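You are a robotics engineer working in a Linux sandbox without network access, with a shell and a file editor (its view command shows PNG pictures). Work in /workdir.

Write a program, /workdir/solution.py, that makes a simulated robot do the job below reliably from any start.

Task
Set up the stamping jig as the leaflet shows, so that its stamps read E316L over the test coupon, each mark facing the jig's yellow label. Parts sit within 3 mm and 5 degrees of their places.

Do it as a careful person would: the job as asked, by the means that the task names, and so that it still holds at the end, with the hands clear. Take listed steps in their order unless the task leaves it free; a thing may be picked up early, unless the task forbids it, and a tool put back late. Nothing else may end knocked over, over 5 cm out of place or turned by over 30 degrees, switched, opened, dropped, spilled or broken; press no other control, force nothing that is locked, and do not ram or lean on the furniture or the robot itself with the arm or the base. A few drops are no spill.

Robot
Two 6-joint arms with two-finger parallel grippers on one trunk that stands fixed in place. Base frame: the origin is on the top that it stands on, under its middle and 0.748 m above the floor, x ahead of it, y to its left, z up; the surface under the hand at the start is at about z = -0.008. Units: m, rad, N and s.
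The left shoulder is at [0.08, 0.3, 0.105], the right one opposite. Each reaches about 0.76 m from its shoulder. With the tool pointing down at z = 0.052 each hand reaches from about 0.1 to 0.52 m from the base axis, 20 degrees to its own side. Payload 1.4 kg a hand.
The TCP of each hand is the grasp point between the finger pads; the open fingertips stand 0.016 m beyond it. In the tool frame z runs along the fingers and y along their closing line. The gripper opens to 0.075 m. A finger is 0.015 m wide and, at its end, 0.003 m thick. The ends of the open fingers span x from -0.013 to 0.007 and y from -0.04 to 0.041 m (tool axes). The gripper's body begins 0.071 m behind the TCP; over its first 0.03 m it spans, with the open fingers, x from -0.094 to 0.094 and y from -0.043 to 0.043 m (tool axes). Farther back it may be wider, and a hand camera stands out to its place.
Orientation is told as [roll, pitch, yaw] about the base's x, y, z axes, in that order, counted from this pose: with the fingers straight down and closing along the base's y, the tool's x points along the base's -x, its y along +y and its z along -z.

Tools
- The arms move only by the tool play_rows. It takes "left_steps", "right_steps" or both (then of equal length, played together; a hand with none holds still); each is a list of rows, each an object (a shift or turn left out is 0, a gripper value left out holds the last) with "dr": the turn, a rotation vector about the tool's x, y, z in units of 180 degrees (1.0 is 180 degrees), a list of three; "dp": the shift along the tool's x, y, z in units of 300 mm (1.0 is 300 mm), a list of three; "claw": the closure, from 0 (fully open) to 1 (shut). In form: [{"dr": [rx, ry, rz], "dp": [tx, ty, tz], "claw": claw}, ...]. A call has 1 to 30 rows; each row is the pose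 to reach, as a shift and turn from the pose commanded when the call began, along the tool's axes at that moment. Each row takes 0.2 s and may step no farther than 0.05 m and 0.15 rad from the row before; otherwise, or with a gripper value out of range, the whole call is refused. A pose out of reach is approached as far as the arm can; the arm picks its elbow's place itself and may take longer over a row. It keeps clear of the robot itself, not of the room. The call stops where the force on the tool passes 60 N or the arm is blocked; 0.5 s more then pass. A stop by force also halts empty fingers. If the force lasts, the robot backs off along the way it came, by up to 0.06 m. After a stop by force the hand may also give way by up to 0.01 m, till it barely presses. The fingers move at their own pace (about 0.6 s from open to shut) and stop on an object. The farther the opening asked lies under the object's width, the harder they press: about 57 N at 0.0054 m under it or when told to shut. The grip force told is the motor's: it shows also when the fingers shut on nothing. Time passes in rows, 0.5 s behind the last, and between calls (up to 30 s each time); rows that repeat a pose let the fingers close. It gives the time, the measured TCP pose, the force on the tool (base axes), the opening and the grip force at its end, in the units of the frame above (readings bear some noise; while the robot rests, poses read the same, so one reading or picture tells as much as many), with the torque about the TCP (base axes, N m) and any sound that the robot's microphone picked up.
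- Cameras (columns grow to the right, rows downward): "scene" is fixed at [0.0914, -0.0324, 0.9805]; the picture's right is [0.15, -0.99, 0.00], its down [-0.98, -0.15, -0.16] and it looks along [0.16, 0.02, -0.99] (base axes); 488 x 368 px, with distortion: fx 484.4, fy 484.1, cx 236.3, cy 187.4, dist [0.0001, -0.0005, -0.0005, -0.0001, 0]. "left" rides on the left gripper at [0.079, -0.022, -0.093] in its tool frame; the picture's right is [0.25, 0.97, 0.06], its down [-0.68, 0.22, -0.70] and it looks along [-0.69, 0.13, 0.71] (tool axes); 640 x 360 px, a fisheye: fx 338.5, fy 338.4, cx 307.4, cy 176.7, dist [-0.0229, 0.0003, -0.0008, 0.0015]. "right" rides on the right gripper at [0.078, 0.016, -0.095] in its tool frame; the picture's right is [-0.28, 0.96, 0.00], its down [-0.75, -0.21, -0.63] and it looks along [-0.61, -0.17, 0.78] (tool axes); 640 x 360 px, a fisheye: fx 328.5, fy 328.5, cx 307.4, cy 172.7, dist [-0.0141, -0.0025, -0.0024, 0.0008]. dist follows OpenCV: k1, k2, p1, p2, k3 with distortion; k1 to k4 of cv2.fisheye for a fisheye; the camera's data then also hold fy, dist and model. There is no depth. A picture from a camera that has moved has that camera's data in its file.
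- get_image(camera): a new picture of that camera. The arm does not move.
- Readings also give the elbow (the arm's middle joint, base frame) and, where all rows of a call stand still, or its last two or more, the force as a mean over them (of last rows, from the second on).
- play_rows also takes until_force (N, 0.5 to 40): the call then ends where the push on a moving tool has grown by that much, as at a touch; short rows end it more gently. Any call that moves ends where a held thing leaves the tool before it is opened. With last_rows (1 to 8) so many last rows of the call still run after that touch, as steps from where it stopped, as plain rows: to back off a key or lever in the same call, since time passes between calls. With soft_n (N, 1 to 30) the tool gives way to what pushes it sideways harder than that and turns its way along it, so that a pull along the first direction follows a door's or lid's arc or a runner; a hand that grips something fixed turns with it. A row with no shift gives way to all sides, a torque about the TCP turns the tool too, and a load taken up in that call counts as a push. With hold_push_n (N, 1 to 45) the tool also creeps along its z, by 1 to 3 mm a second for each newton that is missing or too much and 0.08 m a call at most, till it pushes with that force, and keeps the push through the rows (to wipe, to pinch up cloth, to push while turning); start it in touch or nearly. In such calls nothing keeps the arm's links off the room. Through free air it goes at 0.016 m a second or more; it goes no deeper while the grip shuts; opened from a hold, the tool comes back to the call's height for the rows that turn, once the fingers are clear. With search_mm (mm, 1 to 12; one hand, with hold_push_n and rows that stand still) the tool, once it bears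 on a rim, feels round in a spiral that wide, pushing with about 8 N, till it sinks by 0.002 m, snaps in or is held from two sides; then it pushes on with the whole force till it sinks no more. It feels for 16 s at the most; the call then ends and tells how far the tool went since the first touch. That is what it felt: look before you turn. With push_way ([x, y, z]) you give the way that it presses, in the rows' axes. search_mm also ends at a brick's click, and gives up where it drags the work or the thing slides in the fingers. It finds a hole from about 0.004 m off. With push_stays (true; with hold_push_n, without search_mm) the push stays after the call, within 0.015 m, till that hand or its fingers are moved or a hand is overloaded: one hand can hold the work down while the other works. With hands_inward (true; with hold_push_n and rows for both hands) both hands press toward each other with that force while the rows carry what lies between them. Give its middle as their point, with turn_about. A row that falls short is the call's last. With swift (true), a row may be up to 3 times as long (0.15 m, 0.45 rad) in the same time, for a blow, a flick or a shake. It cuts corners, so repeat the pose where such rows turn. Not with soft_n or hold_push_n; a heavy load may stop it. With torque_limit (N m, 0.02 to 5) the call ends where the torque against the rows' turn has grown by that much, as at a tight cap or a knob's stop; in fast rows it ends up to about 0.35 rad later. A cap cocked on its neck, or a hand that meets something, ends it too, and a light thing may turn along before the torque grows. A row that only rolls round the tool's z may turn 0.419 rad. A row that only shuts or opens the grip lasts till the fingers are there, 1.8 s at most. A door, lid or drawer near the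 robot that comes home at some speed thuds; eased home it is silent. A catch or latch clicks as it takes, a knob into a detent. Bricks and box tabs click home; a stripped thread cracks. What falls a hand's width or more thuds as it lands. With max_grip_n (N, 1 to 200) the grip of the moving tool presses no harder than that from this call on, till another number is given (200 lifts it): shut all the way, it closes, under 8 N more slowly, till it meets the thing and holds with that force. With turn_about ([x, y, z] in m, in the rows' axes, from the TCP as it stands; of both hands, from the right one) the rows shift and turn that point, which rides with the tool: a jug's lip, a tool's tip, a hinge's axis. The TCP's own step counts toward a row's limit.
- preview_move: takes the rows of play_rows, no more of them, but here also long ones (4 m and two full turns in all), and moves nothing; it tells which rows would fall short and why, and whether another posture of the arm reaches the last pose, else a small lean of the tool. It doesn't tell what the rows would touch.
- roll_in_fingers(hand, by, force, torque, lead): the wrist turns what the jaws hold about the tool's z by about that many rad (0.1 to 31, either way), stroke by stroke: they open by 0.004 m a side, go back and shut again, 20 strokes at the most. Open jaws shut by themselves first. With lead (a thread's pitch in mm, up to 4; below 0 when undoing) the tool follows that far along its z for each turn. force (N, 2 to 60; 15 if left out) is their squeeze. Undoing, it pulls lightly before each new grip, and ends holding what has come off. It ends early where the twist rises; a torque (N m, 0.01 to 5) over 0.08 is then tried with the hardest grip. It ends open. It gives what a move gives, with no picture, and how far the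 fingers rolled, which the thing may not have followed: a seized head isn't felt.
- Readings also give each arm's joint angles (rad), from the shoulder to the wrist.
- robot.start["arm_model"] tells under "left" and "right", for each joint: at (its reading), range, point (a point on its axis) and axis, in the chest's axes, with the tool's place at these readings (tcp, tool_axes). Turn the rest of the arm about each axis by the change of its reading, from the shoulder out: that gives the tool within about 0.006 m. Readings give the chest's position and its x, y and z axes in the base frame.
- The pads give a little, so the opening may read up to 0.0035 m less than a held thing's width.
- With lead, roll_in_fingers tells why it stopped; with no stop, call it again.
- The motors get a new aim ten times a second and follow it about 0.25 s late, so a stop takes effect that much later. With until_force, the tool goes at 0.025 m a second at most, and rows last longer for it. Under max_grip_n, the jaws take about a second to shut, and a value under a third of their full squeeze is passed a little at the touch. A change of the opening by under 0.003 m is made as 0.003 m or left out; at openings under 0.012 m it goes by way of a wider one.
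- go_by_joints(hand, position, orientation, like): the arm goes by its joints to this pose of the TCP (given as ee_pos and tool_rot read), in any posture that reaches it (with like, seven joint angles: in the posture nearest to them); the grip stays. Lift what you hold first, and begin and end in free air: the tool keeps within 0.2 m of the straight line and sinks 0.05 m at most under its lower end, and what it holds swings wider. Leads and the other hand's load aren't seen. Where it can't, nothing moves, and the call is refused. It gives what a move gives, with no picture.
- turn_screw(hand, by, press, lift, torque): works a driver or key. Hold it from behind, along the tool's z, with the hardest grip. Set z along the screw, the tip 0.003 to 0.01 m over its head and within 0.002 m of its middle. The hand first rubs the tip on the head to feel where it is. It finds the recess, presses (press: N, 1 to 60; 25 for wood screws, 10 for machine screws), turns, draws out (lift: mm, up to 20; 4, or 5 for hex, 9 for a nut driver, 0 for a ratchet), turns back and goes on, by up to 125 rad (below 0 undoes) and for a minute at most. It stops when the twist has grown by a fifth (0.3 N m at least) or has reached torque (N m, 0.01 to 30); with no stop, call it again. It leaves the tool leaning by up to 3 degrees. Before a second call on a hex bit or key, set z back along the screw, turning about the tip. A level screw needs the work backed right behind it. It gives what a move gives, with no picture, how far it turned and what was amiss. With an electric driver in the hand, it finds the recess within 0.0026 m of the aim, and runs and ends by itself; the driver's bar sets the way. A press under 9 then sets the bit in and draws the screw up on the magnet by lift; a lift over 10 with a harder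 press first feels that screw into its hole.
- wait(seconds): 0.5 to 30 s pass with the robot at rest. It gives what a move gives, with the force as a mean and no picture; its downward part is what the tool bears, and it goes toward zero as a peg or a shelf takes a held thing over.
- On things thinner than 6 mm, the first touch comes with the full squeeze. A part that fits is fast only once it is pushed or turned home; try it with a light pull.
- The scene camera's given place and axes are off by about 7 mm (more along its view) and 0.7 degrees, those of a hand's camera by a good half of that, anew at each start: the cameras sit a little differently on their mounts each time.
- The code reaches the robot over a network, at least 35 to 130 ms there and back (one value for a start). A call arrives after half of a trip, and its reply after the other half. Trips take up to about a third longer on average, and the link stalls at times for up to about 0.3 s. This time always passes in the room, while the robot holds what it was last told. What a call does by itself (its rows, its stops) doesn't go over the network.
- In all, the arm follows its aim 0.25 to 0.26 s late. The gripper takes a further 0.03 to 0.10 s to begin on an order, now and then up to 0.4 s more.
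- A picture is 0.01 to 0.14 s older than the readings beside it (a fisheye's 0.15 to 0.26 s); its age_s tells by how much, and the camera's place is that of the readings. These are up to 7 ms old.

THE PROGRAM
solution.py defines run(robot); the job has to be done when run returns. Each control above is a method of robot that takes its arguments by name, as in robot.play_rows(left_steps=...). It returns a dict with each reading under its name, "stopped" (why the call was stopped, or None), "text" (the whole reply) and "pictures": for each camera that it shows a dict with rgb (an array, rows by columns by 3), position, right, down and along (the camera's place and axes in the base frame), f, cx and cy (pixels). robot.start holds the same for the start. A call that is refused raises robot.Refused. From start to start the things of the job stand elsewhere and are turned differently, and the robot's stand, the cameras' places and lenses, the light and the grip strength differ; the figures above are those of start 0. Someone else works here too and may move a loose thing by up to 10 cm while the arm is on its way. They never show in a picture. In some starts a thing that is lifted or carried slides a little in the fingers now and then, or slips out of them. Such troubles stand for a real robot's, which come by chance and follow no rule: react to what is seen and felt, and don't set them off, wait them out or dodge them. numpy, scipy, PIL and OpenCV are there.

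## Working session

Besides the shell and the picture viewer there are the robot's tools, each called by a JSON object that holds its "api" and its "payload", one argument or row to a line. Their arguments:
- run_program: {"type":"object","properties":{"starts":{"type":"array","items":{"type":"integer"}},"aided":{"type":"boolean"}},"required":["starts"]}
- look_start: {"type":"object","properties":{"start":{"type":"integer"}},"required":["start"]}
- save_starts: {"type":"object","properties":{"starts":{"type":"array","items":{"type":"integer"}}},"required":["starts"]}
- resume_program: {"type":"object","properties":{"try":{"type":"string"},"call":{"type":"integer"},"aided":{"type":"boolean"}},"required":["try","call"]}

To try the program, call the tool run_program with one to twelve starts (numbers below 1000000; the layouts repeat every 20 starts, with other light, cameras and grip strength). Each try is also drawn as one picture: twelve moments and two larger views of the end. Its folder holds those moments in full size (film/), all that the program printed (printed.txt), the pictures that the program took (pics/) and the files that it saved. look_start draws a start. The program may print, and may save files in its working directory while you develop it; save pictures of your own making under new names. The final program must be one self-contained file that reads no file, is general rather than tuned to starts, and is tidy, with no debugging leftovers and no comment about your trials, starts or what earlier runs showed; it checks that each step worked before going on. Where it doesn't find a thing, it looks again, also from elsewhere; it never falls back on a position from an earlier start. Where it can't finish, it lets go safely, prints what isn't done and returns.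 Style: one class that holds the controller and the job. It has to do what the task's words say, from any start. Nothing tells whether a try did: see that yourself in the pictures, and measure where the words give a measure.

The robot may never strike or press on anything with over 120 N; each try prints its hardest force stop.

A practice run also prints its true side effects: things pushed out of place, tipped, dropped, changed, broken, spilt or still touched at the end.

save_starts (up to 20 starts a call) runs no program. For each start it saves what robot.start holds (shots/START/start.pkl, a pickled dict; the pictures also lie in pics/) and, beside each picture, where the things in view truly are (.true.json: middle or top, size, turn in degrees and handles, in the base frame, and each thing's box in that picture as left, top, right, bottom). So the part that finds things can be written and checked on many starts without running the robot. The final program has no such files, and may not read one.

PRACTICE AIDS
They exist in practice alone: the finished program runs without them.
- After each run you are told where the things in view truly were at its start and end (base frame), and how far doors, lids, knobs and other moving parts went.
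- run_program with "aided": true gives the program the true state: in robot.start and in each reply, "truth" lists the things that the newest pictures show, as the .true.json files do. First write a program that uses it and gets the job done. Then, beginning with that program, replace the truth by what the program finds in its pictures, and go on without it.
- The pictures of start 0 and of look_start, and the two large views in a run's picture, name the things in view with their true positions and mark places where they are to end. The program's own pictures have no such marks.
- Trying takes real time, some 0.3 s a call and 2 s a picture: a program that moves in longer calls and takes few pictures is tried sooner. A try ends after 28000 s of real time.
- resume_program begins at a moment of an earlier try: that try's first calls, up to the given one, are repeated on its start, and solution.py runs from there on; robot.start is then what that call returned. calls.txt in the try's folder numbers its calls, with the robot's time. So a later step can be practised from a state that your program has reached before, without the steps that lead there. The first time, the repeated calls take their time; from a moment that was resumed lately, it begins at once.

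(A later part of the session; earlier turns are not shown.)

```bash
cd /workdir; cat src/g_job.py
```

```text
# ---------------------------------------------------------------- the job

DOWN = frame(axes=np.diag([-1.0, 1.0, -1.0]))   # the tool with its fingers straight down
PAD, FINGERTIP = np.array([0.0, 0.0, 8.0]), np.array([0.0, 0.0, 16.0])
HAND_TIPS = np.vstack([FINGERTIP, hand_corners(0)[0]])   # one of them is the hand's lowest point
CEILING = 145.0   # above the table; nothing in front of the leaflet is as high
FARTHEST = 490.0  # what shows farther ahead is a drawing on the leaflet
AJAR = 34.0       # the fingers' opening when a stamp goes from hand to hand
FOUND = 0.25      # the least score that is believed of a thing found anew,
TRACKED = 0.2     # and of one that is seen where it was expected
PATIENCE = 3600   # seconds,
MOST_STEPS = 90   # and steps, after which the job is given up
# Where to aim, along the tool's x and y, when a part did not go in at the tries before.
PROBES = [(0, 0), (0, 0), (0.8, 0), (-0.8, 0), (0, 0.7), (0, -0.7), (1.6, 0), (-1.6, 0)]


def make_thing(name, form, size, spot=None, socket=None, goal=None):
    """A thing lies loose at a pose, sits in a socket at a seat, or is held by an arm."""
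    return Record(name=name, form=form, size=np.array(size), spot=spot, goal=goal, found=False,
                  pose=None, socket=socket, seat=socket and socket.seat, arm=None, held=None,
                  home=None, moves=0, evidence=np.zeros((len(MARKS), 4)), mark=None)


def make_socket(name, holder, place, rim):
    return Record(name=name, holder=holder, seat=level(place), depth=rim - place[2])


def drawback(part, grasp):
    """How far a grasp is off a part's middle, or keeps the other hand from a stamp's head."""
    if part.form is STAMP:
        return abs(grasp[2, 3] - 30) / 10 - 4 * grasp[2, 2]
    return abs(grasp[0, 3]) / 5


def require(condition, trouble):
    """Gives up the current step unless the condition holds."""
    if not condition:
        raise RuntimeError(trouble)


class StampingJigJob:
    """Controls both arms and does the job, looking before and after every step."""

    def __init__(self, robot):
        self.robot = robot
        self.arms = [make_arm(robot.start, hand) for hand in HANDS]
        self.table, self.scale, self.clock = 0.0, 1.0, 0.0
        self.steps = 0
        self.sightings = []   # for calibration
        self.calibrated = False
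        self.jig = make_thing("jig", JIG, (160, 80, PAD_TOP), spot_jig)
        self.block = make_thing("stamp block", BLOCK, (190, 130, BLOCK_TOP), spot_block)
        self.coupon = make_thing("test coupon", COUPON, COUPON_SIZE, spot_coupon,
                                 goal=make_socket("pocket", self.jig, (0, 0, JIG_TOP), PAD_TOP))
        self.bar = make_thing("guide bar", BAR, BAR_SIZE, spot_bar,
                              goal=make_socket("pins", self.jig, (0, 0, PAD_TOP), PIN_TOP))
        self.slots = [make_socket(f"slot {n}", self.block, (*place, SLOT_FLOOR), BLOCK_TOP)
                      for n, place in enumerate(SLOTS)]
        self.holes = [make_socket(f"hole {n}", self.bar, (*place, 0), BAR_SIZE[2])
                      for n, place in enumerate(HOLES)]
        self.stamps = [make_thing(f"stamp from {slot.name}", STAMP, STAMP_SIZE, socket=slot)
                       for slot in self.slots]
        self.things = [self.jig, self.block, self.coupon, self.bar] + self.stamps
        self.read(robot.start)

    # ------------------------------------------------------------ where things are

    def other(self, arm):
        return next(other for other in self.arms if other is not arm)

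    def tool(self, arm):
        return true_tool(arm, arm.angles - arm.slack)

    def pose(self, thing):
        if thing.arm:
            return self.tool(thing.arm) @ thing.held
        if thing.socket:
            return self.pose(thing.socket.holder) @ sized(thing.seat, self.scale)
        return thing.pose

    def pose_in(self, holder, thing):
        if thing is holder:
            return np.eye(4)
        return self.pose_in(holder, thing.socket.holder) @ sized(thing.seat, self.scale)

    def seat_pose(self, socket, quarter=0):
        seat = socket.seat @ level((0, 0, 0), quarter * QUARTER)
        return self.pose(socket.holder) @ sized(seat, self.scale)

    def top_of(self, thing):
        return apply(self.pose(thing), UP * thing.size * self.scale)

    def middle_of(self, thing, pose):
        return apply(pose, UP * thing.size * self.scale / 2)

    def root(self, thing):
        return self.root(thing.socket.holder) if thing.socket else thing

    def family(self, root):
        return [thing for thing in self.things if self.root(thing) is root]

    def others(self, things):
        names = [thing.name for thing in things]
        return [thing for thing in self.things
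                if thing.name not in names and self.root(thing).found]

    def surroundings(self, things, origin=np.eye(4)):
        """All other things as one shape, in the frame with this pose."""
        return joined([placed(thing.form, inv(origin) @ self.pose(thing), self.scale)
                       for thing in self.others(things)] + [shape([], [])])

    def lose(self, part, how):
        """Notes that a part has to be looked for, and gives up the current step."""
        part.pose, part.socket, part.found = self.pose(part), None, False
        part.evidence[:] = 0
        if part.arm:
            self.unload(part.arm)
        raise RuntimeError(f"the {part.name} {how}")

    def free_sockets(self, part):
        if part.form is not STAMP:
            return [part.goal]
        taken = [stamp.socket.name for stamp in self.stamps if stamp.socket and stamp is not part]
        return [socket for socket in self.slots + self.holes
                if socket.name not in taken and self.root(socket.holder).found]

    # ------------------------------------------------------------ moving

    def read(self, reply):
        """Takes in the readings; gives up the current step if a held part is gone."""
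        self.clock = reply["clock"]
        for arm in self.arms:
            angles = np.array(reply[f"{arm.hand}_joint angles"])[JOINTS]
            arm.slack = np.clip(arm.slack + angles - arm.angles, -BACKLASH, BACKLASH)
            arm.angles, arm.opening = angles, reply[f"{arm.hand}_opening"] * 1000
        for arm in self.arms:
            if arm.load and (arm.opening < 5 or "left the tool" in (reply["stopped"] or "")):
                self.lose(arm.load, "has slipped out of the fingers")

    def play(self, arm, aims, claw=None, **options):
        """Plays joint aims as rows; False if they were not played to their end."""
        for first in range(0, len(aims), 30):
            batch = np.clip(aims[first:first + 30], *(arm.limits + [0.005, -0.005]).T)
            rows = rows_to(arm, batch, claw)
            reply = self.robot.play_rows(**{f"{arm.hand}_steps": rows}, **options)
            arm.aim, angles = batch[-1], np.array(reply[f"{arm.hand}_joint angles"])[JOINTS]
            stopped = (reply["stopped"] or "as far as the arm can" in reply["text"]
                       or abs(angles - arm.aim).max() > 0.25)
            if stopped:
                arm.aim, arm.aim_known = angles, False
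            self.read(reply)
            if stopped:
                return False
        return True

    def recover(self, arm):
        """Gets clear after a stop, and makes the command that rows count from known again."""
        if not self.follow(arm, self.way_up(arm, arm.angles)):
            for aside in (0, 40, -40):
                tool = self.tool(arm)
                if self.follow(arm, self.line(arm, tool, frame((40, aside, 10)) @ tool)):
                    break
        tool = read_tool(arm, arm.aim)
        orientation = Rotation.from_matrix((tool @ DOWN)[:3, :3]).as_euler("xyz")
        with contextlib.suppress(self.robot.Refused):
            self.read(self.robot.go_by_joints(
                hand=arm.hand, position=(tool[:3, 3] / 1000).tolist(),
                orientation=orientation.tolist(), like=np.insert(arm.aim, 2, 0).tolist()))
            arm.aim_known = True

    def follow(self, arm, path, pace=0.09, **options):
        """Goes through joint readings, aiming ahead of them by friction and droop."""
        aims, last = [arm.aim], arm.angles
        for goal in path:
            arm.lead = np.clip(arm.lead + 2 * (goal - last), -arm.friction, arm.friction)
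            aim, last = goal + arm.lead + arm.droop, goal
            count = math.ceil(abs(aim - aims[-1]) @ [1, 1, 1, 1, 1, 0.7] / pace + 1e-6)
            aims.extend(np.linspace(aims[-1], aim, count + 1)[1:])
        return self.play(arm, aims[1:] + aims[-1:], **options)

    def arrive(self, arm, path, pace=0.09):
        """Follows a path through free air, and learns the droop from where the arm stops."""
        arrived = self.follow(arm, path, pace)
        if arrived:
            arm.droop = np.clip(arm.droop + 0.4 * (path[-1] - arm.angles), -0.03, 0.03)
        return arrived

    def line(self, arm, start, end):
        """Joint readings along a straight way of the tool."""
        step = untwist(inv(start) @ end)
        shares = np.linspace(0, 1, math.ceil(norm(step[:3]) / 6 + 1.01))[1:]
        return [angles_for(arm, start @ twist(step * share)) for share in shares]

    def glide(self, arm, tool):
        require(self.arrive(arm, self.line(arm, self.tool(arm), tool), pace=0.05),
                f"the {arm.hand} arm was stopped")

    def grip(self, arm, opening, force=200):
        self.play(arm, [arm.aim] * 2, claw=1 - min(opening / WIDE_OPEN, 1), max_grip_n=force)

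    def lowest(self, arm, tool):
        points = list(HAND_TIPS)
        if arm.load:
            points.extend(apply(arm.load.held, outline(arm.load.form) * self.scale))
        return apply(tool, points)[:, 2].min()

    def climb(self, arm, angles, height):
        """The way up by this height: straight, or from the shoulder where the wrist can't."""
        path, count = [angles], math.ceil(height / 12)
        for _ in range(count):
            tool = true_tool(arm, path[-1])
            higher = angles_for(arm, lifted(tool, height / count))
            if leeway(arm, higher) < 0.04:
                reach = max(norm((tool[:3, 3] - arm.points[0])[:2]) - 20, 100)
                higher = path[-1] - np.eye(6)[1] * height / count / reach
            path.append(higher)
        return path

    def way_up(self, arm, angles):
        missing = self.table + CEILING - self.lowest(arm, true_tool(arm, angles))
        return self.climb(arm, angles, missing)

    def way_out(self, arm, angles):
        """Up above everything and, from between the shoulders, forward."""
        path = self.way_up(arm, angles)
        tool = true_tool(arm, path[-1])
        if tool[0, 3] < 140 and abs(tool[1, 3]) < abs(arm.points[0, 1]):
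            forward = self.line(arm, tool, frame((160 - tool[0, 3], 0, 0)) @ tool)[::3]
            path.extend(itertools.takewhile(lambda angles: leeway(arm, angles) > 0.04, forward))
        return path

    def route(self, arm, tool):
        """Up, across above everything, and down to a pose."""
        up, down = self.way_out(arm, arm.angles), self.way_out(arm, angles_for(arm, tool))
        across = [self.way_up(arm, angles)[-1] for angles in np.linspace(up[-1], down[-1], 7)[1:-1]]
        return up + across + down[-1:] * 2 + down[::-1]

    def travel(self, arm, tool):
        arm.parked = False
        if not arm.aim_known:
            self.recover(arm)
        return self.arrive(arm, self.route(arm, tool))

    def has_free_way(self, arm, tool):
        """Parks the other arm, and asks whether this one would meet the robot on its route."""
        self.park(self.other(arm))
        if not arm.aim_known:
            self.recover(arm)
        route = np.array(self.route(arm, tool))
        rows = rows_to(arm, route[np.linspace(0, len(route) - 1, 30).astype(int)])
        return "would meet" not in self.robot.preview_move(**{f"{arm.hand}_steps": rows})["text"]

    def reach(self, arm, tool):
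        require(self.travel(arm, tool), f"the {arm.hand} arm was stopped")

    def park(self, arm):
        if not arm.parked:
            side = np.sign(arm.points[0, 1])
            place = np.r_[arm.points[0, :2] + [160, 105 * side], self.table + CEILING + 20]
            arm.parked = self.travel(arm, level(place, 0.55 * side) @ DOWN @ about(PAD, (0, -0.2, 0)))

    def freedom(self, arm, tool):
        """The joints' leeway at a pose; none where the mast or the arm itself is in the way."""
        angles, camera = angles_for(arm, tool), (tool @ arm.mount)[:3, 3]
        upper_arm = apply(link_moves(arm.screws, angles - SQUARE_POSTURE)[1],
                          np.linspace(arm.points[1], arm.points[2], 9))
        clear = (norm(camera[:2]) > 85 and norm(upper_arm - camera).min() > 80
                 and not any(is_near(tool, barred, 15, 12) for barred in arm.barred))
        return leeway(arm, angles) if clear else -1.0

    def keeps_back(self, tool):
        """Whether the hand stays out of the space behind the work, where the leaflet leans."""
        ahead, _, height = apply(tool, HAND_TIPS).T
        return (ahead < 370 + 0.5 * (height - self.table)).all()

    def settle(self, arm, goal, carried, tolerance):
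        """Nudges as few joints as will do till a frame that the tool carries is at the goal.

        The joints stick and then jump, so each one that moves adds an error of its own.
        """
        def error(change):
            tool = true_tool(arm, arm.angles - arm.slack + change)
            return untwist(inv(goal) @ tool @ carried) / (tolerance * np.repeat([1, DEG], 3))

        urge = np.zeros(6)
        for nudges in range(20):
            miss = error(0)
            if abs(miss).max() < 1 + nudges / 24:
                return
            require(nudges < 5 or norm((miss * tolerance)[:3]) < 6,
                    f"something is in the way of the {arm.hand} hand")
            slopes = (error(np.eye(6) * 1e-4) - miss).T / 1e-4
            options = []
            for used in itertools.product((0, 1), repeat=6):
                moves = np.linalg.lstsq(slopes * used, -miss, rcond=None)[0] * used
                scatter = slopes * np.maximum(SCATTER, 0.003 - abs(moves)) * used
                options.append((norm(miss + slopes @ moves) ** 2 + (scatter ** 2).sum(), moves))
            moves = min(options[1:], key=lambda option: option[0])[1]
            moves /= max(1, abs(moves).sum() / 0.05)
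            ways, before = np.sign(moves), arm.angles
            wanted = before + moves + ways * BACKLASH - abs(ways) * arm.slack
            arm.lead, urge = ways * arm.friction, np.where(urge * ways > 0, urge, 0)
            aim = wanted + arm.lead + arm.droop + urge
            rows = np.linspace(arm.aim, aim, 2 + int(abs(aim - arm.aim).sum() / 0.12))[1:]
            require(self.play(arm, [*rows, aim]), f"the {arm.hand} arm was stopped")
            urge = np.where(abs(arm.angles - before) < 0.0011, urge + 0.002 * ways, 0)
< truncated lines 307-861 >
...tool[0, 0] * part.goal.seat[0, 3]

    # ------------------------------------------------------------ handling

    def has_width(self, arm, part, grasp):
        return abs(arm.opening + 1 - self.width(part, grasp)) < 3

    def load(self, arm, part, pose):
        """Notes that the fingers have shut on a part, which squares and centres it between them."""
        held = inv(self.tool(arm)) @ pose
        side = max(np.vstack([held[:3, :3].T, -held[:3, :3].T]), key=lambda normal: normal[1])
        axis = np.cross(side, [0, 1, 0])
        held = about(PAD, axis / np.sinc(math.asin(norm(axis)) / math.pi)) @ held
        held[1, 3] = 0
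        arm.load, part.arm, part.held, part.found = part, arm, held, True

    def unload(self, arm):
        arm.load.arm = arm.load = None
        arm.droop = np.zeros(6)

    def let_go(self, arm, back=0):
        """Opens the fingers, draws them back by so much, and lifts them clear."""
        part, tool = arm.load, self.tool(arm)
        opening = self.free_opening(self.width(part, inv(part.held)), tool, self.obstacles(part))
        self.unload(arm)
        self.grip(arm, max(opening, arm.opening + 4))
        path = self.line(arm, tool, tool @ frame(-back * UP)) if back else [arm.angles]
        self.follow(arm, path[:-1] + self.climb(arm, path[-1], 45), pace=0.05)
        self.grip(arm, WIDE_OPEN)

    def pick(self, part, arm, grasp):
        def tool(height=0.0):
            return lifted(self.pose(part) @ grasp, height)

        self.see(self.look_at(arm, self.top_of(part), yaw_of(tool() @ DOWN)), part, widely=True)
        self.grip(arm, self.free_opening(self.width(part, grasp), tool(), self.obstacles(part)))
        self.reach(arm, tool(self.bite(part, grasp) + 24))
        self.see(self.take_view(arm), part, widely=True)
        self.settle(arm, tool(self.bite(part, grasp) + 18), np.eye(4), (2, 1.5, 4, 1.5, 2, 1.5))
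        self.glide(arm, tool(1))
        self.see(self.take_view(arm), part)
        self.settle(arm, tool(), np.eye(4), (1.5, 0.8, 1.2, 0.8, 1.5, 1.2))
        require(is_near(self.tool(arm), tool(), 6, 8), f"the fingers did not get to the {part.name}")
        opening = arm.opening
        axis = self.pose(part)[:3, 2]
        way = (axis if axis[2] > 0.8 else UP) * (part.socket.depth + 12 if part.socket else 25)
        self.grip(arm, 0)
        if not self.has_width(arm, part, grasp):
            self.grip(arm, opening)
            self.lose(part, "was missed")
        part.pose, part.socket = self.pose(part), None
        if part.home is None:
            part.home = part.pose
        self.load(arm, part, part.pose)
        self.glide(arm, frame(way) @ self.tool(arm))
        self.see_load(self.take_view(arm), arm)

    def hand_over(self, giver):
        """Passes a stamp that is held askew to the other hand, if possible by its head."""
        stamp, taker = giver.load, self.other(giver)
        stamp.evidence[:] = 0   # it is to be stood somewhere and taken anew
        meeting = self.plan_meeting(giver, taker)
        if not meeting:
            self.put_back(giver)
            raise RuntimeError(f"the other hand can't take the {stamp.name}")
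        self.park(taker)
        self.grip(taker, AJAR)
        for arm, grasp in ((giver, inv(stamp.held)), (taker, meeting.grasp @ frame(-70 * UP))):
            if not self.travel(arm, meeting.pose @ grasp):
                arm.barred.append(meeting.pose @ grasp)
                raise RuntimeError(f"the {arm.hand} arm was stopped")
        try:
            self.take_over(giver, taker, meeting.grasp)
        finally:
            empty = giver if taker.load else taker
            self.glide(empty, self.tool(empty) @ frame(-60 * UP))
            self.park(empty)
        self.see_load(self.take_view(taker), taker)

    def take_over(self, giver, taker, grasp):
        stamp = giver.load
        pose = self.pose(stamp)
        for back, unsure in ((56, 9), (30, 2.5), (0, 1.5)):
            self.glide(taker, pose @ grasp @ frame(-back * UP))
            view = self.take_view(taker)
            other_hand = hand_solids(giver.opening, 1.5) @ stamp.held @ inv(pose) @ view.camera
            view.screens = np.concatenate([view.screens, other_hand])
            fit = self.fit(view, [stamp], pose, spread(unsure, unsure / 4, grasp[:3, 3]),
                           reach=int(4 * unsure), tries=6,
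                           variants=[np.r_[step, 0, 0, 0] * unsure
                                     for step in itertools.product((-1, 0, 1), repeat=3)])
            require(fit or not back, f"the {stamp.name} does not show in the other hand")
            pose = fit.pose if fit else pose
            if back == 30 and grasp[2, 2] < -0.8 and is_blank(view, fit.seen, self.scale):
                stamp.held = stamp.held @ sized(END_OVER_END, self.scale)
                raise RuntimeError(f"the {stamp.name} is held the other way round")
        self.settle(taker, pose @ grasp, np.eye(4), (1.5, 0.8, 1.5, 1.2, 2, 1.5))
        self.grip(taker, 0)
        if not self.has_width(taker, stamp, grasp):
            self.grip(taker, AJAR)
            raise RuntimeError(f"the fingers did not close on the {stamp.name}")
        self.unload(giver)
        self.load(taker, stamp, pose)
        self.grip(giver, AJAR)

    def lower(self, arm, height):
        """Down by this height; at first by the shoulder alone, which keeps the tool over its spot."""
        tool = self.tool(arm)
        reach = norm((tool[:3, 3] - arm.points[0])[:2]) - 20
        dips = [arm.angles + np.eye(6)[1] * dip / reach for dip in (2, 4, 6, 6)]
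        arm.lead = np.zeros(6)
        line = self.line(arm, lifted(tool, -6), lifted(tool, -height))
        self.follow(arm, dips + [angles + arm.slack for angles in line], pace=0.035)

    def insert(self, part, socket):
        """Lines the held part up over the socket and lowers it, until it goes in."""
        arm, rim = part.arm, socket.depth * self.scale
        tolerance = np.array([0.45, 0.45, 1.2] + ([1.2, 1.2, 1.5] if part.form is STAMP
                                                  else [1.3, 0.7, 0.3]))

        def measure(widely=False):
            view = self.take_view(arm)
            self.see(view, socket.holder, widely)
            self.see_load(view, arm)

        def above(aside, height):
            shift = self.tool(arm)[:3, :2] @ aside * [1, 1, 0]
            return frame(shift) @ self.seat_pose(socket) @ frame(UP * (rim + height))

        def is_down():
            return (inv(self.seat_pose(socket)) @ self.pose(part))[2, 3] < max(0.4 * rim, rim - 7)

        for aside in PROBES:
            self.glide(arm, above(aside, 4) @ inv(part.held))
            for _ in range(4):
                self.settle(arm, above(aside, 3), part.held, tolerance)
                measure()
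                miss = untwist(inv(above(aside, 3)) @ self.pose(part)) / np.repeat([1, DEG], 3)
                if (abs(miss) < 1.5 * tolerance).all():
                    break
            self.lower(arm, rim + 4)
            if is_down():
                self.see_load(self.take_view(arm), arm)
                if is_down():
                    return True
            self.glide(arm, lifted(self.tool(arm), (above(aside, 12) - self.pose(part))[2, 3]))
            measure(widely=True)
        return False

    def put(self, part, socket, quarter):
        arm = part.arm
        part.held = part.held @ level((0, 0, 0), -quarter * QUARTER)
        part.pose = part.pose @ level((0, 0, 0), -quarter * QUARTER)
        part.evidence = np.roll(part.evidence, quarter, 1)

        def mouth(height=0.0):
            return self.seat_pose(socket) @ frame(UP * (socket.depth * self.scale + height))

        def measure(view):
            self.see(view, socket.holder, widely=True)
            require(self.see_load(view, arm) or self.see_load(view, arm, swing=60),
                    f"the {part.name} does not show in the fingers")

        measure(self.look_at(arm, mouth()[:3, 3], yaw_of(mouth() @ inv(part.held) @ DOWN)))
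        gaps = [(self.seat_pose(socket) - self.pose(stamp))[:3, 3]
                for stamp in self.others([part]) if stamp.form is STAMP]
        aside = sum((0.5 * gap for gap in gaps if norm(gap) < 30), np.zeros(3))
        self.reach(arm, frame(aside) @ mouth(14) @ inv(part.held))
        measure(self.take_view(arm))
        require(self.insert(part, socket), f"the {part.name} did not go in")
        self.let_go(arm)
        part.socket, part.seat = socket, socket.seat
        self.check_seat(arm, part)

    def check_seat(self, arm, part):
        """Makes sure that a part sits right down in its socket."""
        for view in itertools.chain([self.take_view(arm)], self.look_around(arm, self.top_of(part))):
            self.see(view, part.socket.holder)
            if self.see_seated(view, part, maybe_high=True) and self.sits(part):
                return
        if self.sits(part):   # no view showed it at all
            self.lose(part, "does not show in its place")
        raise RuntimeError(f"the {part.name} does not sit in its place")

    def sits(self, part):
        slack = 20 if part.socket.holder is self.block else 5
        return is_near(part.socket.seat, part.seat, 3, slack)

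    def lay_down(self, arm):
        """Lays the coupon or the bar where it first lay, to be taken anew.

        One that is held on its side is set on an edge, leaning so that it comes to lie flat.
        Failing that, and for a stamp, it goes back to where it was taken.
        """
        part, grasp = arm.load, inv(arm.load.held)
        tipped, points = abs(grasp[2, 1]) > 0.7, self.obstacles(part)
        poses = [lifted(part.home, 8 * tipped) @ level((0, 0, 0), yaw)
                 @ about(UP * part.size * self.scale / 2, (roll * DEG, 0, 0))
                 for yaw, roll in grid((0, math.pi), (-132, -48, 48, 132) if tipped else (0,))]
        costs = [self.strain(arm, part, grasp, pose, points) for pose in poses]
        pose = part.pose
        if part.form is not STAMP and min(costs) < math.inf:
            pose, part.pose = poses[np.argmin(costs)], part.home
        self.travel(arm, lifted(pose @ grasp, 20))
        self.lower(arm, 20)
        self.let_go(arm, back=30)
        part.found = False

    def put_back(self, arm):
        """Stands a held stamp in a free socket, or else lays down what is held."""
        if move := self.plan(arm.load, to_rest=True):
            with contextlib.suppress(RuntimeError):
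                self.put(arm.load, move.socket, move.quarter)
        if arm.load:
            self.lay_down(arm)

    # ------------------------------------------------------------ the steps

    def is_in_place(self, part):
        return part.socket is part.goal and self.sits(part) and 0 in self.goal_quarters(part)

    def prepare(self):
        """Finds the jig and the stamps, and calibrates cameras and arms on the way."""
        for arm in self.arms:
            measured = self.measure_mount(arm, arm.lens)
            self.park(arm)
            if not measured:
                self.measure_mount(arm, self.take_picture(arm.hand))
        left, right = self.arms
        self.locate(self.jig)
        self.survey(left, self.jig, (-70, -20, 30, 80))
        self.survey(right, self.jig)
        for swings in ((-70, 0, 70), (-35, 35), (-100, 100)):
            self.locate(self.block)
            self.survey(right, self.block, swings)
            if self.identify_stamps():
                self.calibrated = True
                return
        raise RuntimeError("the stamps could not be read")

    def inspect(self, stamps):
        """Looks at standing stamps from several sides and reads which way their marks face."""
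        point = np.mean([self.top_of(stamp) for stamp in stamps], 0)
        read = set()
        for view in self.look_around(self.nearest_arm(point), point):
            self.see(view, stamps[0].socket.holder)
            read.update(stamp.name for stamp in stamps if self.read_stamp(view, stamp))
        for stamp in stamps:
            if stamp.name not in read:
                self.lose(stamp, "does not show in its place")

    def advance(self, part):
        """Does the next thing that brings a part nearer to its place."""
        needed = self.jig, self.root(self.bar), self.block, self.root(part)
        if missing := [thing for thing in needed if not thing.found]:
            self.locate(missing[0])
        elif part.socket and not self.goal_quarters(part):
            self.inspect([part])
        elif move := self.choose_move(part):
            move.arm.mishaps.append(move.tool)
            if part.arm:
                self.put(part, move.socket, move.quarter)
            else:
                self.pick(part, move.arm, move.grasp)
            move.arm.mishaps.pop()
        elif part.arm and part.form is not STAMP:
            self.lay_down(part.arm)
        elif any(arm.mishaps for arm in self.arms):
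            for arm in self.arms:
                arm.mishaps.clear()
        elif part.arm:
            self.hand_over(part.arm)
        else:
            self.lose(self.root(part), "lies where no hand can work")

    def attempt(self, step, *arguments):
        """Tries a step, as long as there is hope; False if it was given up."""
        self.steps += 1
        require(self.steps < MOST_STEPS and self.clock < PATIENCE, "too many tries went wrong")
        try:
            step(*arguments)
        except (RuntimeError, self.robot.Refused) as trouble:
            print(f"Trying again: {trouble}.")
            return False
        return True

    def set_parts(self, parts):
        """Brings the parts to their places, starting over on each step that goes wrong."""
        while waiting := [part for part in parts if not self.is_in_place(part)]:
            self.attempt(self.advance, min(waiting, key=self.turn_in_row))

    def finish(self):
        """Puts down whatever is still held, clears the hands and tells what is not done."""
        for arm in sorted(self.arms, key=lambda arm: not arm.load):
            for step in [self.put_back] * bool(arm.load) + [self.park]:
                with contextlib.suppress(RuntimeError, self.robot.Refused):
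                    step(arm)
        for part in self.things:
            if part.goal and not self.is_in_place(part):
                print(f"Not done: the {part.name} is not in its place.")

    def run(self):
        try:
            self.prepare()
            stamps = [stamp for stamp in self.stamps if stamp.goal]
            for parts in ([self.coupon], [self.bar], stamps):
                self.set_parts(parts)
            while not self.attempt(self.inspect, stamps):
                self.set_parts(stamps)
        except (RuntimeError, self.robot.Refused) as trouble:
            print(f"The jig is not set up: {trouble}.")
        self.finish()


def run(robot):
    StampingJigJob(robot).run()
```

```bash
cd /workdir; sed -n 305,600p src/g_job.py
```

```text
            require(self.play(arm, [*rows, aim]), f"the {arm.hand} arm was stopped")
            urge = np.where(abs(arm.angles - before) < 0.0011, urge + 0.002 * ways, 0)
            short = np.clip(wanted - arm.angles, -0.004, 0.004)
            arm.droop = arm.droop + 0.15 * short
            arm.friction = np.clip(arm.friction + 0.08 * short * ways, FRICTION / 2, FRICTION * 2)

    # ------------------------------------------------------------ looking

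    def take_picture(self, camera):
        return self.robot.get_image(camera=camera)["pictures"][camera]

    def take_view(self, arm):
        view = make_view(self.take_picture(arm.hand), self.tool(arm) @ arm.mount)
        view.hand, view.screens = arm.hand, hand_solids(arm.opening, 1.5)[1:] @ arm.mount
        return view

    def look_pose(self, arm, point, yaw, used):
        """A pose above everything from which the point shows under the fingers, beside a load.

        Where the arm can't do that, it aims a little nearer to the middle of its reach.
        The camera keeps away from the places that were used before.
        """
        eye = arm.mount[:3, 3]
        ray = FINGERTIP + [12, math.copysign(30, eye[1]) if arm.load else 0, 0] - eye
        outward = (point - arm.points[0]) * [1, 1, 0]
        way = outward / norm(outward)
        turns = sorted(grid(range(-180, 180, 15), range(-28, 45, 4)),
                       key=lambda pair: abs(pair[0]) + max(2 * pair[1], -4 * pair[1]))
        for share, (swing, lean) in itertools.product((0, 0.2, 0.4), turns):
            axes = turn(np.cross(way, UP) * lean * DEG) @ turn(UP * (yaw + swing * DEG))
            tool = frame(point + share * (300 * way - outward), axes) @ DOWN @ frame(-eye)
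            missing = self.table + CEILING - self.lowest(arm, tool)
            tool = tool @ frame(ray * missing / (tool[2, :3] @ ray))
            camera = tool @ arm.mount
            if (all(norm(camera[:3, 3] - other) > 60 for other in used) and self.keeps_back(tool)
                    and in_picture(arm.lens, project(arm.lens, apply(inv(camera), point)), 55)
                    and self.freedom(arm, tool) > 0.05 and self.has_free_way(arm, tool)):
                return tool
        return None

    def look_at(self, arm, point, yaw, used=()):
        """Moves so that the camera sees the point, and gives the view; None if it can't."""
        tool = self.look_pose(arm, point, yaw, used)
        if tool is None or not self.travel(arm, tool):
            return None
        if not arm.load and arm.opening < WIDE_OPEN - 5:
            self.grip(arm, WIDE_OPEN)
        return self.take_view(arm)

    def look_around(self, arm, point, swings=(-70, 0, 70)):
        """Views of a point from several sides, one after the other."""
        bearing, used = math.atan2(*(point - arm.points[0])[1::-1]), []
        for swing in swings:
            if view := self.look_at(arm, point, bearing + swing * DEG, used):
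                used.append(view.camera[:3, 3])
                yield view

    def nearest_arm(self, point):
        return min(self.arms, key=lambda arm: (not arm.load, norm(point - arm.points[0])))

    # ------------------------------------------------------------ measuring

    def measure_mount(self, arm, picture):
        told = inv(read_tool(arm, arm.angles)) @ told_camera(picture)
        fit = fit_mount(picture, arm.opening, told)
        arm.mount = inv(fit.seen) if fit else told
        return fit and fit.score > 0.4

    def screens(self, view, things):
        """The solids that may hide these things, in the camera's frame; a load with a margin."""
        return np.concatenate([view.screens] + [
            placed(other.form, inv(view.camera) @ self.pose(other), self.scale).solids
            - [0, 0, 0, 0.8 if other.arm else 0] for other in self.others(things)])

    def fit(self, view, things, pose, prior, least=TRACKED, **search):
        """Fits the things as one shape, with the first of them near this pose."""
        form = joined([placed(thing.form, self.pose_in(things[0], thing), self.scale)
                       for thing in things])
        fit = match(view, form, pose, prior, self.screens(view, things), **search)
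        return fit if fit and fit.score > least else None

    def has_colours(self, view, thing, fit):
        """False if the view shows that the thing's warm and grey points are not so."""
        family = self.family(thing)
        screens = np.concatenate([self.screens(view, family)] + [
            placed(part.form, fit.seen @ self.pose_in(thing, part), self.scale).solids
            for part in family if part is not thing]) - [0, 0, 0, 3]
        seen = [colours_at(view, apply(fit.seen, points * self.scale), screens) + 10
                for points in (thing.form.warms, thing.form.greys)]
        if min(map(len, seen)) < 5:
            return True
        warm, grey = (np.median(rgb[:, 0] / rgb[:, 2]) for rgb in seen)
        return warm > 1.1 * grey

    def guesses(self, view, thing):
        """Poses of a loose thing that its colours suggest."""
        foot = self.table + (12 if thing.goal else 0)
        poses = [pose for pose in thing.spot(view, foot, self.scale) if pose[0, 3] < FARTHEST]
        if thing is self.jig or thing.pose is None:
            return poses
        return [pose if pose[:, 0] @ thing.pose[:, 0] > 0 else pose @ HALF_TURN for pose in poses]

    def recognise(self, view, thing, within=None):
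        """The best fit of a loose thing in the view, within this distance of where it was."""
        def widely(pose):
            eye = apply(inv(pose), view.camera[:3, 3])
            variants = [np.r_[eye * nearer, 0, pitch * DEG, yaw * DEG]
                        for nearer in (-0.1, -0.05, 0, 0.05, 0.1) for yaw in (-8, -4, 0, 4, 8)
                        for pitch in ((-14, -7, 0, 7, 14) if thing.goal else (0,))]
            prior = spread(18, (3, 8 if thing.goal else 3, 8))
            return self.fit(view, family, pose, prior, reach=WIDEST_REACH, variants=variants)

        def is_plausible(fit):
            on_table = level(np.r_[fit.pose[:2, 3], self.table], yaw_of(fit.pose))
            return (fit.score > FOUND and self.has_colours(view, thing, fit)
                    and (thing.goal or not self.calibrated or is_near(fit.pose, on_table, 16, 4.5))
                    and (within is None or is_near(fit.pose, thing.pose, within, 100)))

        family, poses = self.family(thing), self.guesses(view, thing)
        if thing.pose is not None:
            poses = [pose for pose in [thing.pose] + poses
                     if within is None or is_near(pose, thing.pose, within, 181)]
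        if thing is self.bar and within is None:
            roll = sized(ON_ITS_SIDE, self.scale)
            poses += [pose @ (roll if pose[2, 2] > 0.7 else inv(roll)) for pose in poses]
        fits = [widely(pose) for pose in poses]
        if any(fits):
            twins = [best_of(fits).pose @ sized(twin, self.scale) for twin in thing.form.twins]
            fits += [self.fit(view, family, pose, spread(4, 2)) for pose in twins]
        return best_of(fit for fit in fits if fit and is_plausible(fit))

    def track(self, view, thing, least=TRACKED):
        """Fits a loose thing near where it was; the jig and the block stand level."""
        expected = thing.pose if thing.goal else level(thing.pose[:3, 3], yaw_of(thing.pose))
        tilt = 1.5 if thing.goal else 0.5
        variants = [np.r_[0, 0, z, 0, 0, yaw * DEG] for z in (-4, 0, 4) for yaw in (-2, 0, 2)]
        return self.fit(view, self.family(thing), expected, spread((5, 5, 3), (tilt, tilt, 2)),
                        least, reach=20, variants=variants)

    def see_loose(self, view, thing, widely):
        """Measures a loose thing; gives up the current step if it has been moved."""
        fit = self.track(view, thing)
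        if fit and thing is self.coupon and not self.has_colours(view, thing, fit):
            fit = None
        if widely or not fit:
            elsewhere = self.recognise(view, thing, within=140)
            if elsewhere and (not fit or elsewhere.score > fit.score + 0.05):
                fit = best_of([fit, elsewhere])
        thing.found = bool(fit) and is_near(thing.pose, fit.pose, 15, 12)
        if fit:
            thing.pose = fit.pose
        require(thing.found, f"the {thing.name} is not where it was")

    def see_seated(self, view, part, maybe_high=False):
        """Measures how a part sits in its socket: right down, or maybe caught higher up."""
        if part.socket.holder is self.block:
            place, angle = (0.9, 0.9, 6 if maybe_high else 0.7), (2, 2, 4)
        elif part.form is STAMP:
            place, angle = (0.4, 0.4, 6 if maybe_high else 0.7), (0.7, 0.7, 1.5)
        elif maybe_high:
            place, angle = (1.5, 1, 5), (5 if part.form is COUPON else 1, 4, 1)
        else:
            place, angle = (0.4, 0.4, 0.3), (0.2, 0.2, 0.3)
        nominal = self.seat_pose(part.socket)
        fit = self.fit(view, [part], nominal, spread(place, angle), reach=16 if maybe_high else 8,
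                       variants=[untwist(inv(nominal) @ self.pose(part))])
        if fit:
            part.seat = sized(inv(self.pose(part.socket.holder)) @ fit.pose, 1 / self.scale)
        return fit

    def see(self, view, thing, widely=False):
        """Measures a thing, and first what it sits in, near where it is expected."""
        require(view, f"the {thing.name} can't be looked at")
        if thing.socket:
            self.see(view, thing.socket.holder, widely)
            self.see_seated(view, thing, maybe_high=not self.sits(thing))
        elif thing.form is STAMP:
            thing.pose = self.fit_fallen([view], thing, thing.pose, (2, 1)).pose
        else:
            self.see_loose(view, thing, widely)

    def see_load(self, view, arm, swing=12):
        """Measures how the held part lies in the fingers; it may have slid, or swung so far."""
        part, pose = arm.load, self.pose(arm.load)
        lean = math.atan2(*-self.tool(arm)[2, :3:2])
        plumb = inv(part.held) @ frame(PAD, turn([0, lean, 0]))   # between the pads, z downward
        pivot = plumb[:3, 3], plumb[:3, :3]
        slides = [untwist(plumb @ frame((x, 0, z), turn([0, angle * DEG, 0])) @ inv(plumb))
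                  for x, z, angle in grid((-4, 0, 4), range(-4, 29, 4), range(-swing, swing + 1, 4))]
        firm = self.fit(view, [part], pose, spread((1, 0.4, 1), (0.5, 0.7, 0.5), *pivot), reach=6)
        slid = self.fit(view, [part], pose, spread((4, 0.5, 12), (0.7, swing / 2, 0.7), *pivot),
                        reach=6, variants=slides, tries=6)
        fit = slid if slid and (not firm or slid.score > firm.score + 0.06) else firm
        if fit:
            part.held = arm.mount @ fit.seen
        return fit

    def read_stamp(self, view, stamp):
        """Adds what the stamp's top shows to the evidence of its mark; False if it is hidden."""
        fit = self.see_seated(view, stamp)
        if not fit:
            return False
        rim = apply(fit.seen, np.array(square(0, 0, STAMP_SIZE[2], 5))[:, 0] * self.scale)
        if len(colours_at(view, rim, self.screens(view, [stamp]))) < len(rim):
            return False
        area = cv2.contourArea(project(view.picture, rim).astype(np.float32))
        stamp.evidence += area * read_mark(view, fit.seen, self.scale)
        return True

    # ------------------------------------------------------------ finding

    def scene_guesses(self, thing):
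        """Places that the scene camera suggests, now and as things stood at first."""
        for arm in self.arms:
            self.park(arm)
        pictures = self.take_picture("scene"), self.robot.start["pictures"]["scene"]
        guesses = [self.guesses(make_view(picture, told_camera(picture)), thing)
                   for picture in pictures]
        poses = itertools.chain(*itertools.zip_longest(*guesses))
        return [pose[:2, 3] for pose in poses if pose is not None]

    def places_to_look(self, thing):
        """Where the thing was last, then what the scene camera suggests, then all the bench."""
        hints = [hint.pose[:2, 3] for hint in [thing] + [self.bar] * (thing is self.coupon)
                 if hint.pose is not None]
        yield from hints
        if thing.spot:
            yield from self.scene_guesses(thing)
        yield from sorted(grid((190, 330), (0, 150, 300, -150, -300)),
                          key=lambda place: sum(norm(hint - place) for hint in hints))

    def locate(self, thing):
        """Looks for a loose thing in one place after the other."""
        find = self.find_stamp if thing.form is STAMP else self.find_at
        visited = []
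        for place in self.places_to_look(thing):
            place = np.r_[place, self.table + 25]
            if all(norm(place - other) > 50 for other in visited):
                visited.append(place)
                thing.found = find(self.nearest_arm(place), place, thing)
                if thing.found:
                    return
        self.jig.found = self.block.found = False   # it may have gone along with one of them
        raise RuntimeError(f"the {thing.name} was not found")

    def find_at(self, arm, place, thing):
        """Looks for a thing around a place, and believes it when two views agree."""
        poses = []
        for swing in (0, 40, -40):
            view = next(self.look_around(arm, place, [swing]), None)
            fit = view and self.recognise(view, thing)
            if fit:
                thing.pose = fit.pose
                if any(is_near(pose, fit.pose, 15 if self.sightings else 30, 12) for pose in poses):
                    return True
                place = self.top_of(thing)
                poses.append(fit.pose)
            elif swing and not poses:
                break
        return False

    def fit_fallen(self, views, stamp, pose, deviations):
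        """Fits a loose stamp to one view after the other; the second round gives the merit."""
        middle = UP * stamp.size * self.scale / 2
        prior, scores = spread(*deviations, middle), []
        for view in views * 2:
            fit = self.fit(view, [stamp], pose, prior, reach=10)
            scores.append(fit.score if fit else 0.1)
            if fit:
                pose = fit.pose
                prior = inv(inv(prior + fit.firmness) + inv(spread(2.5, (1, 1, 0.2), middle)))
        return Record(pose=pose, merit=np.mean(scores[len(views):]))

    def caught_poses(self, views, screens, socket):
        """The poses of a stamp in a socket, upright or jammed, that best match the views' edges."""
        form = placed(STAMP, scale=self.scale)

        def caught(lean):
            depth = min(socket.depth, 180 / max(*np.abs(lean), 1))
            return self.seat_pose(socket) @ sized(
                frame(UP * socket.depth, turn(np.r_[lean, 0] * DEG)) @ frame(-UP * depth), self.scale)

        def votes(pose):
            return sum(score for view, solids in zip(views, screens) for score, _ in
                       likely_shifts(view, form, inv(view.camera) @ pose, solids, 4)[:1])

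        leans = range(-45, 46, 5) if socket.holder is self.block else (-25, -15, 0, 15, 25)
        return [caught((0, 0))] + sorted(map(caught, grid(leans, leans)), key=votes)[-2:]

    def clearance(self, stamp, pose):
        """How near the axis of a stamp at this pose comes to the table or to any other thing."""
        axis = pose @ np.array([(0, 0, z * self.scale, 1) for z in range(4, 80, 6)]).T
        gaps = (self.surroundings([stamp]).solids @ axis).max(1)
        return gaps.min(initial=axis[2].min() - self.table)

    def recognise_stamp(self, views, stamp, place):
```

```bash
cd /workdir; sed -n 600,865p src/g_job.py
```

```text
    def recognise_stamp(self, views, stamp, place):
        """The stamp's likeliest pose near a place: in a free socket, lying or leaning."""
        screens = [self.screens(view, [stamp]) for view in views]
        paint = list(MARKS.values())[stamp.mark][0]
        fits = [self.fit_fallen(views, stamp, pose, (2, (3, 3, 4)))
                for socket in self.free_sockets(stamp)
                if norm(self.seat_pose(socket)[:2, 3] - place[:2]) < 110
                for pose in self.caught_poses(views, screens, socket)]
        caught = len(fits)
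        for pose in spot_stamp(views, screens, paint, np.r_[place[:2], self.table], self.scale):
            if abs(pose[2, 2]) > 0.25:
                starts = [(UP * roll * DEG, (6, 6, 6)) for roll in (0, 30, -30)]
            else:
                starts = [((0, 0, 0), (6, 6, 1)), ((0, pose[2, 2], 0), (6, 1.5, 1))]
            fits += [self.fit_fallen(views, stamp, pose @ about(UP * 50, vector), (3, play))
                     for vector, play in starts]
        poses = np.array([fit.pose for fit in fits])
        core = np.array(grid((-3, 3), (-3, 3), (6, 14, 22, 30, 43, 51, 59, 67, 75)))
        steel, painted = colour_votes(views, screens, paint,
                                      np.array([apply(pose, core * self.scale) for pose in poses]))
        heads, shanks = painted[:, core[:, 2] > SHANK].mean(1), steel[:, core[:, 2] < SHANK].mean(1)
        for number, (fit, colours) in enumerate(zip(fits, two_tone(heads, shanks, poses))):
            resting = np.interp(self.clearance(stamp, fit.pose), (-3, 1, 10, 16), (0, 1, 1, 0.6))
            fit.colours = heads[number] if number < caught else colours * resting
        return max(fits, key=lambda fit: (fit.merit - 0.12) * fit.colours)

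    def find_stamp(self, arm, place, stamp):
        """Looks for a fallen stamp around a place, and believes it when seen from close by."""
        for _ in range(3):
            views = list(self.look_around(arm, place))
            for view, holder in grid(views, (self.jig, self.block)):
                if fit := self.track(view, holder, FOUND):
                    holder.pose = fit.pose
            fit = len(views) > 1 and self.recognise_stamp(views, stamp, place)
            if not fit or fit.merit * fit.colours < 0.07:
                break
            middle = self.middle_of(stamp, fit.pose)
            if norm((middle - place)[:2]) < 45:
                if fit.merit < TRACKED or fit.merit * fit.colours < 0.1:
                    break
                stamp.pose = fit.pose
                for socket in self.free_sockets(stamp):
                    offset = inv(self.seat_pose(socket)) @ fit.pose
                    if norm(offset[:3, 3]) < 7 and offset[2, 2] > 0.98:
                        stamp.socket, stamp.seat = socket, socket.seat
                return True
            place = middle
        return False

    def survey(self, arm, thing, swings=(-70, 0, 70)):
        """Looks at the jig or the block from several sides, which calibrates the arm."""
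        for view in self.look_around(arm, self.top_of(thing), swings):
            fit = self.recognise(view, thing)
            if not fit:
                continue
            thing.moves += not is_near(thing.pose, fit.pose, 30, 14)
            seen = sized(fit.seen, 1 / self.scale)
            self.sightings.append(Record(key=(thing.name, thing.moves), arm=arm, pose=fit.pose,
                                         angles=arm.angles - arm.slack, seen=seen,
                                         firmness=fit.firmness))
            self.table, self.scale = calibrate(self.arms, self.sightings, self.table, self.scale)
            view.camera = self.tool(arm) @ arm.mount
            thing.pose = view.camera @ sized(seen, self.scale)
            for stamp in self.family(thing)[1:]:
                self.read_stamp(view, stamp)

    def identify_stamps(self):
        """Names the stamps by their marks, of which each occurs once; False if in doubt."""
        scores = np.array([stamp.evidence.max(1) for stamp in self.stamps])
        marks = linear_sum_assignment(-scores)[1]
        signs = [list(MARKS)[mark] for mark in marks]
        if any(sign in TEXT and row[mark] <= max(0, 0.9 * row.max())
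               for sign, mark, row in zip(signs, marks, scores)):
            return False
        for stamp, mark, sign in zip(self.stamps, marks, signs):
            stamp.name, stamp.mark = f"stamp {sign}", mark
            stamp.goal = self.holes[TEXT.index(sign)] if sign in TEXT else None
        return True

    # ------------------------------------------------------------ planning

    def grasps(self, part):
        """Poses of the tool in the part's frame."""
        quarters, depths = (range(4), (9, 17, 25)) if part.form is STAMP else ((0, 2), (10,))
        ahead = 16 if part.form is COUPON else 0   # off the middle, so the camera sees both ends
        for quarter, depth, tilt in grid(quarters, depths, np.arange(-25, 26, 5) * DEG):
            height = max(part.size[2] * self.scale - depth, 9.5 + 6 * abs(math.sin(tilt)))
            yield (level(UP * height, quarter * QUARTER) @ DOWN
                   @ frame((ahead, 0, 0), turn([0, tilt, 0])) @ frame(-PAD))

    def width(self, part, grasp):
        """The part's width between the pads."""
        return part.size[2 if abs(grasp[2, 1]) > 0.7 else 1] * self.scale

    def bite(self, part, grasp):
        """How far the pads reach down a part's sides, which is how far it may slide in them."""
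        return np.clip(part.size[2] * self.scale - apply(grasp, PAD)[2], 8, 25)

    def cross_grasps(self, part):
        """Further poses of the tool, for a part that has fallen: along it, and from its sides."""
        if part.form is not STAMP:
            return [frame((along, 0, 0)) @ about(UP * part.size * self.scale / 2, (roll, 0, 0)) @ grasp
                    for along, roll, grasp in grid((-40, 0, 40), (-QUARTER, 0, QUARTER),
                                                   self.grasps(part))]
        tilts = np.outer((-1, 1), (60, 75, 90, 105, 120)).ravel() * DEG
        return [level(UP * height * self.scale, quarter * QUARTER) @ DOWN
                @ frame(axes=turn([0, tilt, 0])) @ frame(-PAD - UP * (3 + 6 * abs(math.cos(tilt))))
                for quarter, height, tilt in grid(range(4), range(12, 69, 14), tilts)]

    def goal_quarters(self, part):
        """The quarter turns in which the part is right; none for a stamp that is unread."""
        if part.form is not STAMP:
            return [0, 2]
        return [-part.evidence[part.mark].argmax() % 4] if part.evidence.any() else []

    def touches(self, points, tool, opening, margin):
        faces = hand_solids(opening, margin) @ inv(tool)
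        return (faces[..., :3] @ points.T < -faces[..., 3:]).all(1).any()

    def free_opening(self, width, tool, points):
        """The widest useful opening at which the fingers are clear of other things."""
        return width + next((extra for extra in (26, 12)
                             if not self.touches(points, tool, width + extra, 2)), 4)

    def obstacles(self, part):
        return outline(self.surroundings([part]))

    def strain(self, arm, part, grasp, pose, points, short=0.0):
        """How awkward it is to hold the part at this pose and to lift it out; inf if it can't be.

        Only the very fingertips may meet a neighbour, when they are less than short above the pose.
        """
        tool, width, bite = pose @ grasp, self.width(part, grasp), self.bite(part, grasp)
        lean = norm(tool[:3, 2] + UP)
        if lean > 0.9 or apply(tool, HAND_TIPS[1:])[:, 2].min() < self.table + 10:
            return math.inf
        tight = self.touches(points, tool, width, 0.8)
        if tight and (bite > 10 or self.touches(points, tool, width, -2.5)
                      or self.touches(points, lifted(tool, short), width, 0.8)):
            return math.inf
        room = min(self.freedom(arm, lifted(tool, height)) for height in (0, 34))
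        mishaps = sum(is_near(tool, mishap, 20, 12) for mishap in arm.mishaps)
        if room < 0.05 or mishaps > 1:
            return math.inf
        foot = corners(-part.size / 2, part.size / 2)[::2] * [self.scale, self.scale, 0]
        pixels = project(arm.lens, apply(inv(grasp @ arm.mount), foot))
        return ((lean / 0.3) ** 2 + 0.15 / room + tight + (25 - bite) / 7 + 1.5 * mishaps
                + 6 / (self.free_opening(width, tool, points) - width)
                + (not in_picture(arm.lens, pixels, 15).all()))

    def holds(self, part, grasps, points):
        """The ways to take the part where it is."""
        holds = [Record(cost=self.strain(arm, part, grasp, self.pose(part), points),
                        arm=arm, grasp=grasp, socket=None) for grasp in grasps for arm in self.arms]
        return [hold for hold in holds if hold.cost < math.inf]

    def rests(self, part):
        """The free sockets and quarter turns in which a stamp can be left standing."""
        return [Record(cost=2 * (socket.holder is self.bar), socket=socket, quarter=quarter)
                for socket in self.free_sockets(part) for quarter in range(4) if part.form is STAMP]

    def cheapest(self, part, holds, stops, points):
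        """A list of the best move with one of the holds to one of the stops, if there is one."""
        moves = [Record(cost=hold.cost + stop.cost + self.strain(
            hold.arm, part, hold.grasp, self.seat_pose(stop.socket, stop.quarter), points, short=8),
            arm=hold.arm, grasp=hold.grasp, socket=stop.socket, quarter=stop.quarter)
            for hold in holds for stop in stops]
        return sorted((move for move in moves if move.cost < math.inf), key=lambda m: m.cost)[:1]

    def moves_to(self, part, stops, points):
        """For each arm and grasp, the best move to one of the stops."""
        return [move for arm in self.arms for grasp in self.grasps(part) for move in
                self.cheapest(part, [Record(cost=0, arm=arm, grasp=grasp)], stops, points)]

    def plan(self, part, to_rest=False):
        """The next move of a part toward its goal; of an unread stamp, to any rest.

        A stamp that no grasp takes to its goal goes there by way of rests.
        """
        points, quarters = self.obstacles(part), self.goal_quarters(part)
        if part.arm:
            holds = [Record(cost=0, arm=part.arm, grasp=inv(part.held))]
        else:
            holds = self.holds(part, self.grasps(part), points)
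        if to_rest or not quarters or not holds:
            return next(iter(self.cheapest(part, holds, self.rests(part), points)), None)
        stops = [Record(cost=0, socket=socket, quarter=quarter) for quarter in quarters
                 for socket in self.free_sockets(part) if socket is part.goal]
        for _ in range(3):
            for move in self.cheapest(part, holds, stops, points):
                return move
            onward = self.moves_to(part, stops, points)
            stops = [move for rest in self.rests(part)
                     for move in self.cheapest(part, onward, [rest], points)]
        return None

    def plan_rescue(self, part):
        """The best hold on a fallen part; if need be askew, so that it turns as the fingers shut."""
        def is_astride(hold):
            tool = part.pose @ hold.grasp
            opening = self.free_opening(self.width(part, hold.grasp), tool, points)
            return not self.touches(outline(part.form) * self.scale, hold.grasp, opening, 1.5)

        if part.arm or part.socket:
            return None
        points, upward = self.obstacles(part), part.pose[2, :3]
        lengthwise = np.eye(3)[part.size.argmax()]
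        for skew in np.array([0 * upward, 20 * upward, 20 * lengthwise, 38 * upward]) * DEG:
            grasps = [about(apply(grasp, PAD), side * skew) @ grasp
                      for grasp in self.cross_grasps(part) for side in (-1, 1)]
            if holds := list(filter(is_astride, self.holds(part, grasps, points))):
                return min(holds, key=lambda hold: hold.cost + drawback(part, hold.grasp))
        return None

    def meetings(self, giver, taker, grasp, cost):
        """The places at which the other hand can take a held stamp with this grasp."""
        held = inv(giver.load.held)
        parts = apply(held, hand_corners(AJAR))
        points = np.linspace(parts[:, :, None], parts[:, None], 7).reshape(-1, 3)
        down, across = (held + grasp)[:3, 2], (held - grasp)[:3, 2] * taker.points[0, 1]
        if norm(down) < 0.7 or self.touches(points, grasp, AJAR, 8):
            return
        down, across = down / norm(down), across / norm(across)
        pair = frame(axes=[np.cross(down, across), across, -down]) @ frame(-40 * UP)
        sight = (grasp @ taker.mount)[:3, 3] - 40 * UP
        cost += 8 * max(0, 0.6 - norm(sight[:2]) / norm(sight))   # end-on, depth is hard to tell
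        for ahead, lean, yaw in itertools.product((280, 350), (0, 25), range(-45, 46, 15)):
            pose = (level((ahead, 0, self.table + CEILING + 80), yaw * DEG)
                    @ frame(axes=turn([0, -lean * DEG, 0])) @ pair)
            room = min(self.freedom(arm, pose @ tool @ frame(-back * UP))
                       for arm, tool in ((giver, held), (taker, grasp)) for back in (0, 70))
            if room > 0.15 and self.keeps_back(pose @ held) and self.keeps_back(pose @ grasp):
                yield Record(merit=-cost - 0.5 / room, pose=pose, grasp=grasp)

    def plan_meeting(self, giver, taker):
        """How the other hand takes a stamp: by its head if it can then set it down, else across."""
        stamp = giver.load
        moves = self.moves_to(stamp, self.rests(stamp), self.obstacles(stamp))
        return (best_of(meeting for move in moves if move.arm is taker
                        for meeting in self.meetings(giver, taker, move.grasp, move.cost / 2))
                or best_of(meeting for grasp in self.cross_grasps(stamp)
                           for meeting in self.meetings(giver, taker, grasp, drawback(stamp, grasp))))

    def choose_move(self, part):
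        """The best next move on which the arm keeps clear of the robot itself."""
        while move := self.plan(part) or self.plan_rescue(part):
            pose = self.seat_pose(move.socket, move.quarter) if part.arm else self.pose(part)
            move.tool = pose @ move.grasp
            if self.has_free_way(move.arm, move.tool):
                break
            move.arm.barred.append(move.tool)
        return move

    def turn_in_row(self, part):
        """Lowest for the part to see to next; stamps go in so that none hides the next hole."""
        if part.arm or not self.root(part).found:
            return -math.inf if part.arm else -200
        move = self.plan(part) or self.plan_rescue(part)
        if not move or move.socket is not part.goal:
            return -100 if move else math.inf
        tool = level((0, 0, 0), move.quarter * QUARTER) @ move.grasp
        return tool[0, 0] * part.goal.seat[0, 3]

    # ------------------------------------------------------------ handling

    def has_width(self, arm, part, grasp):
```

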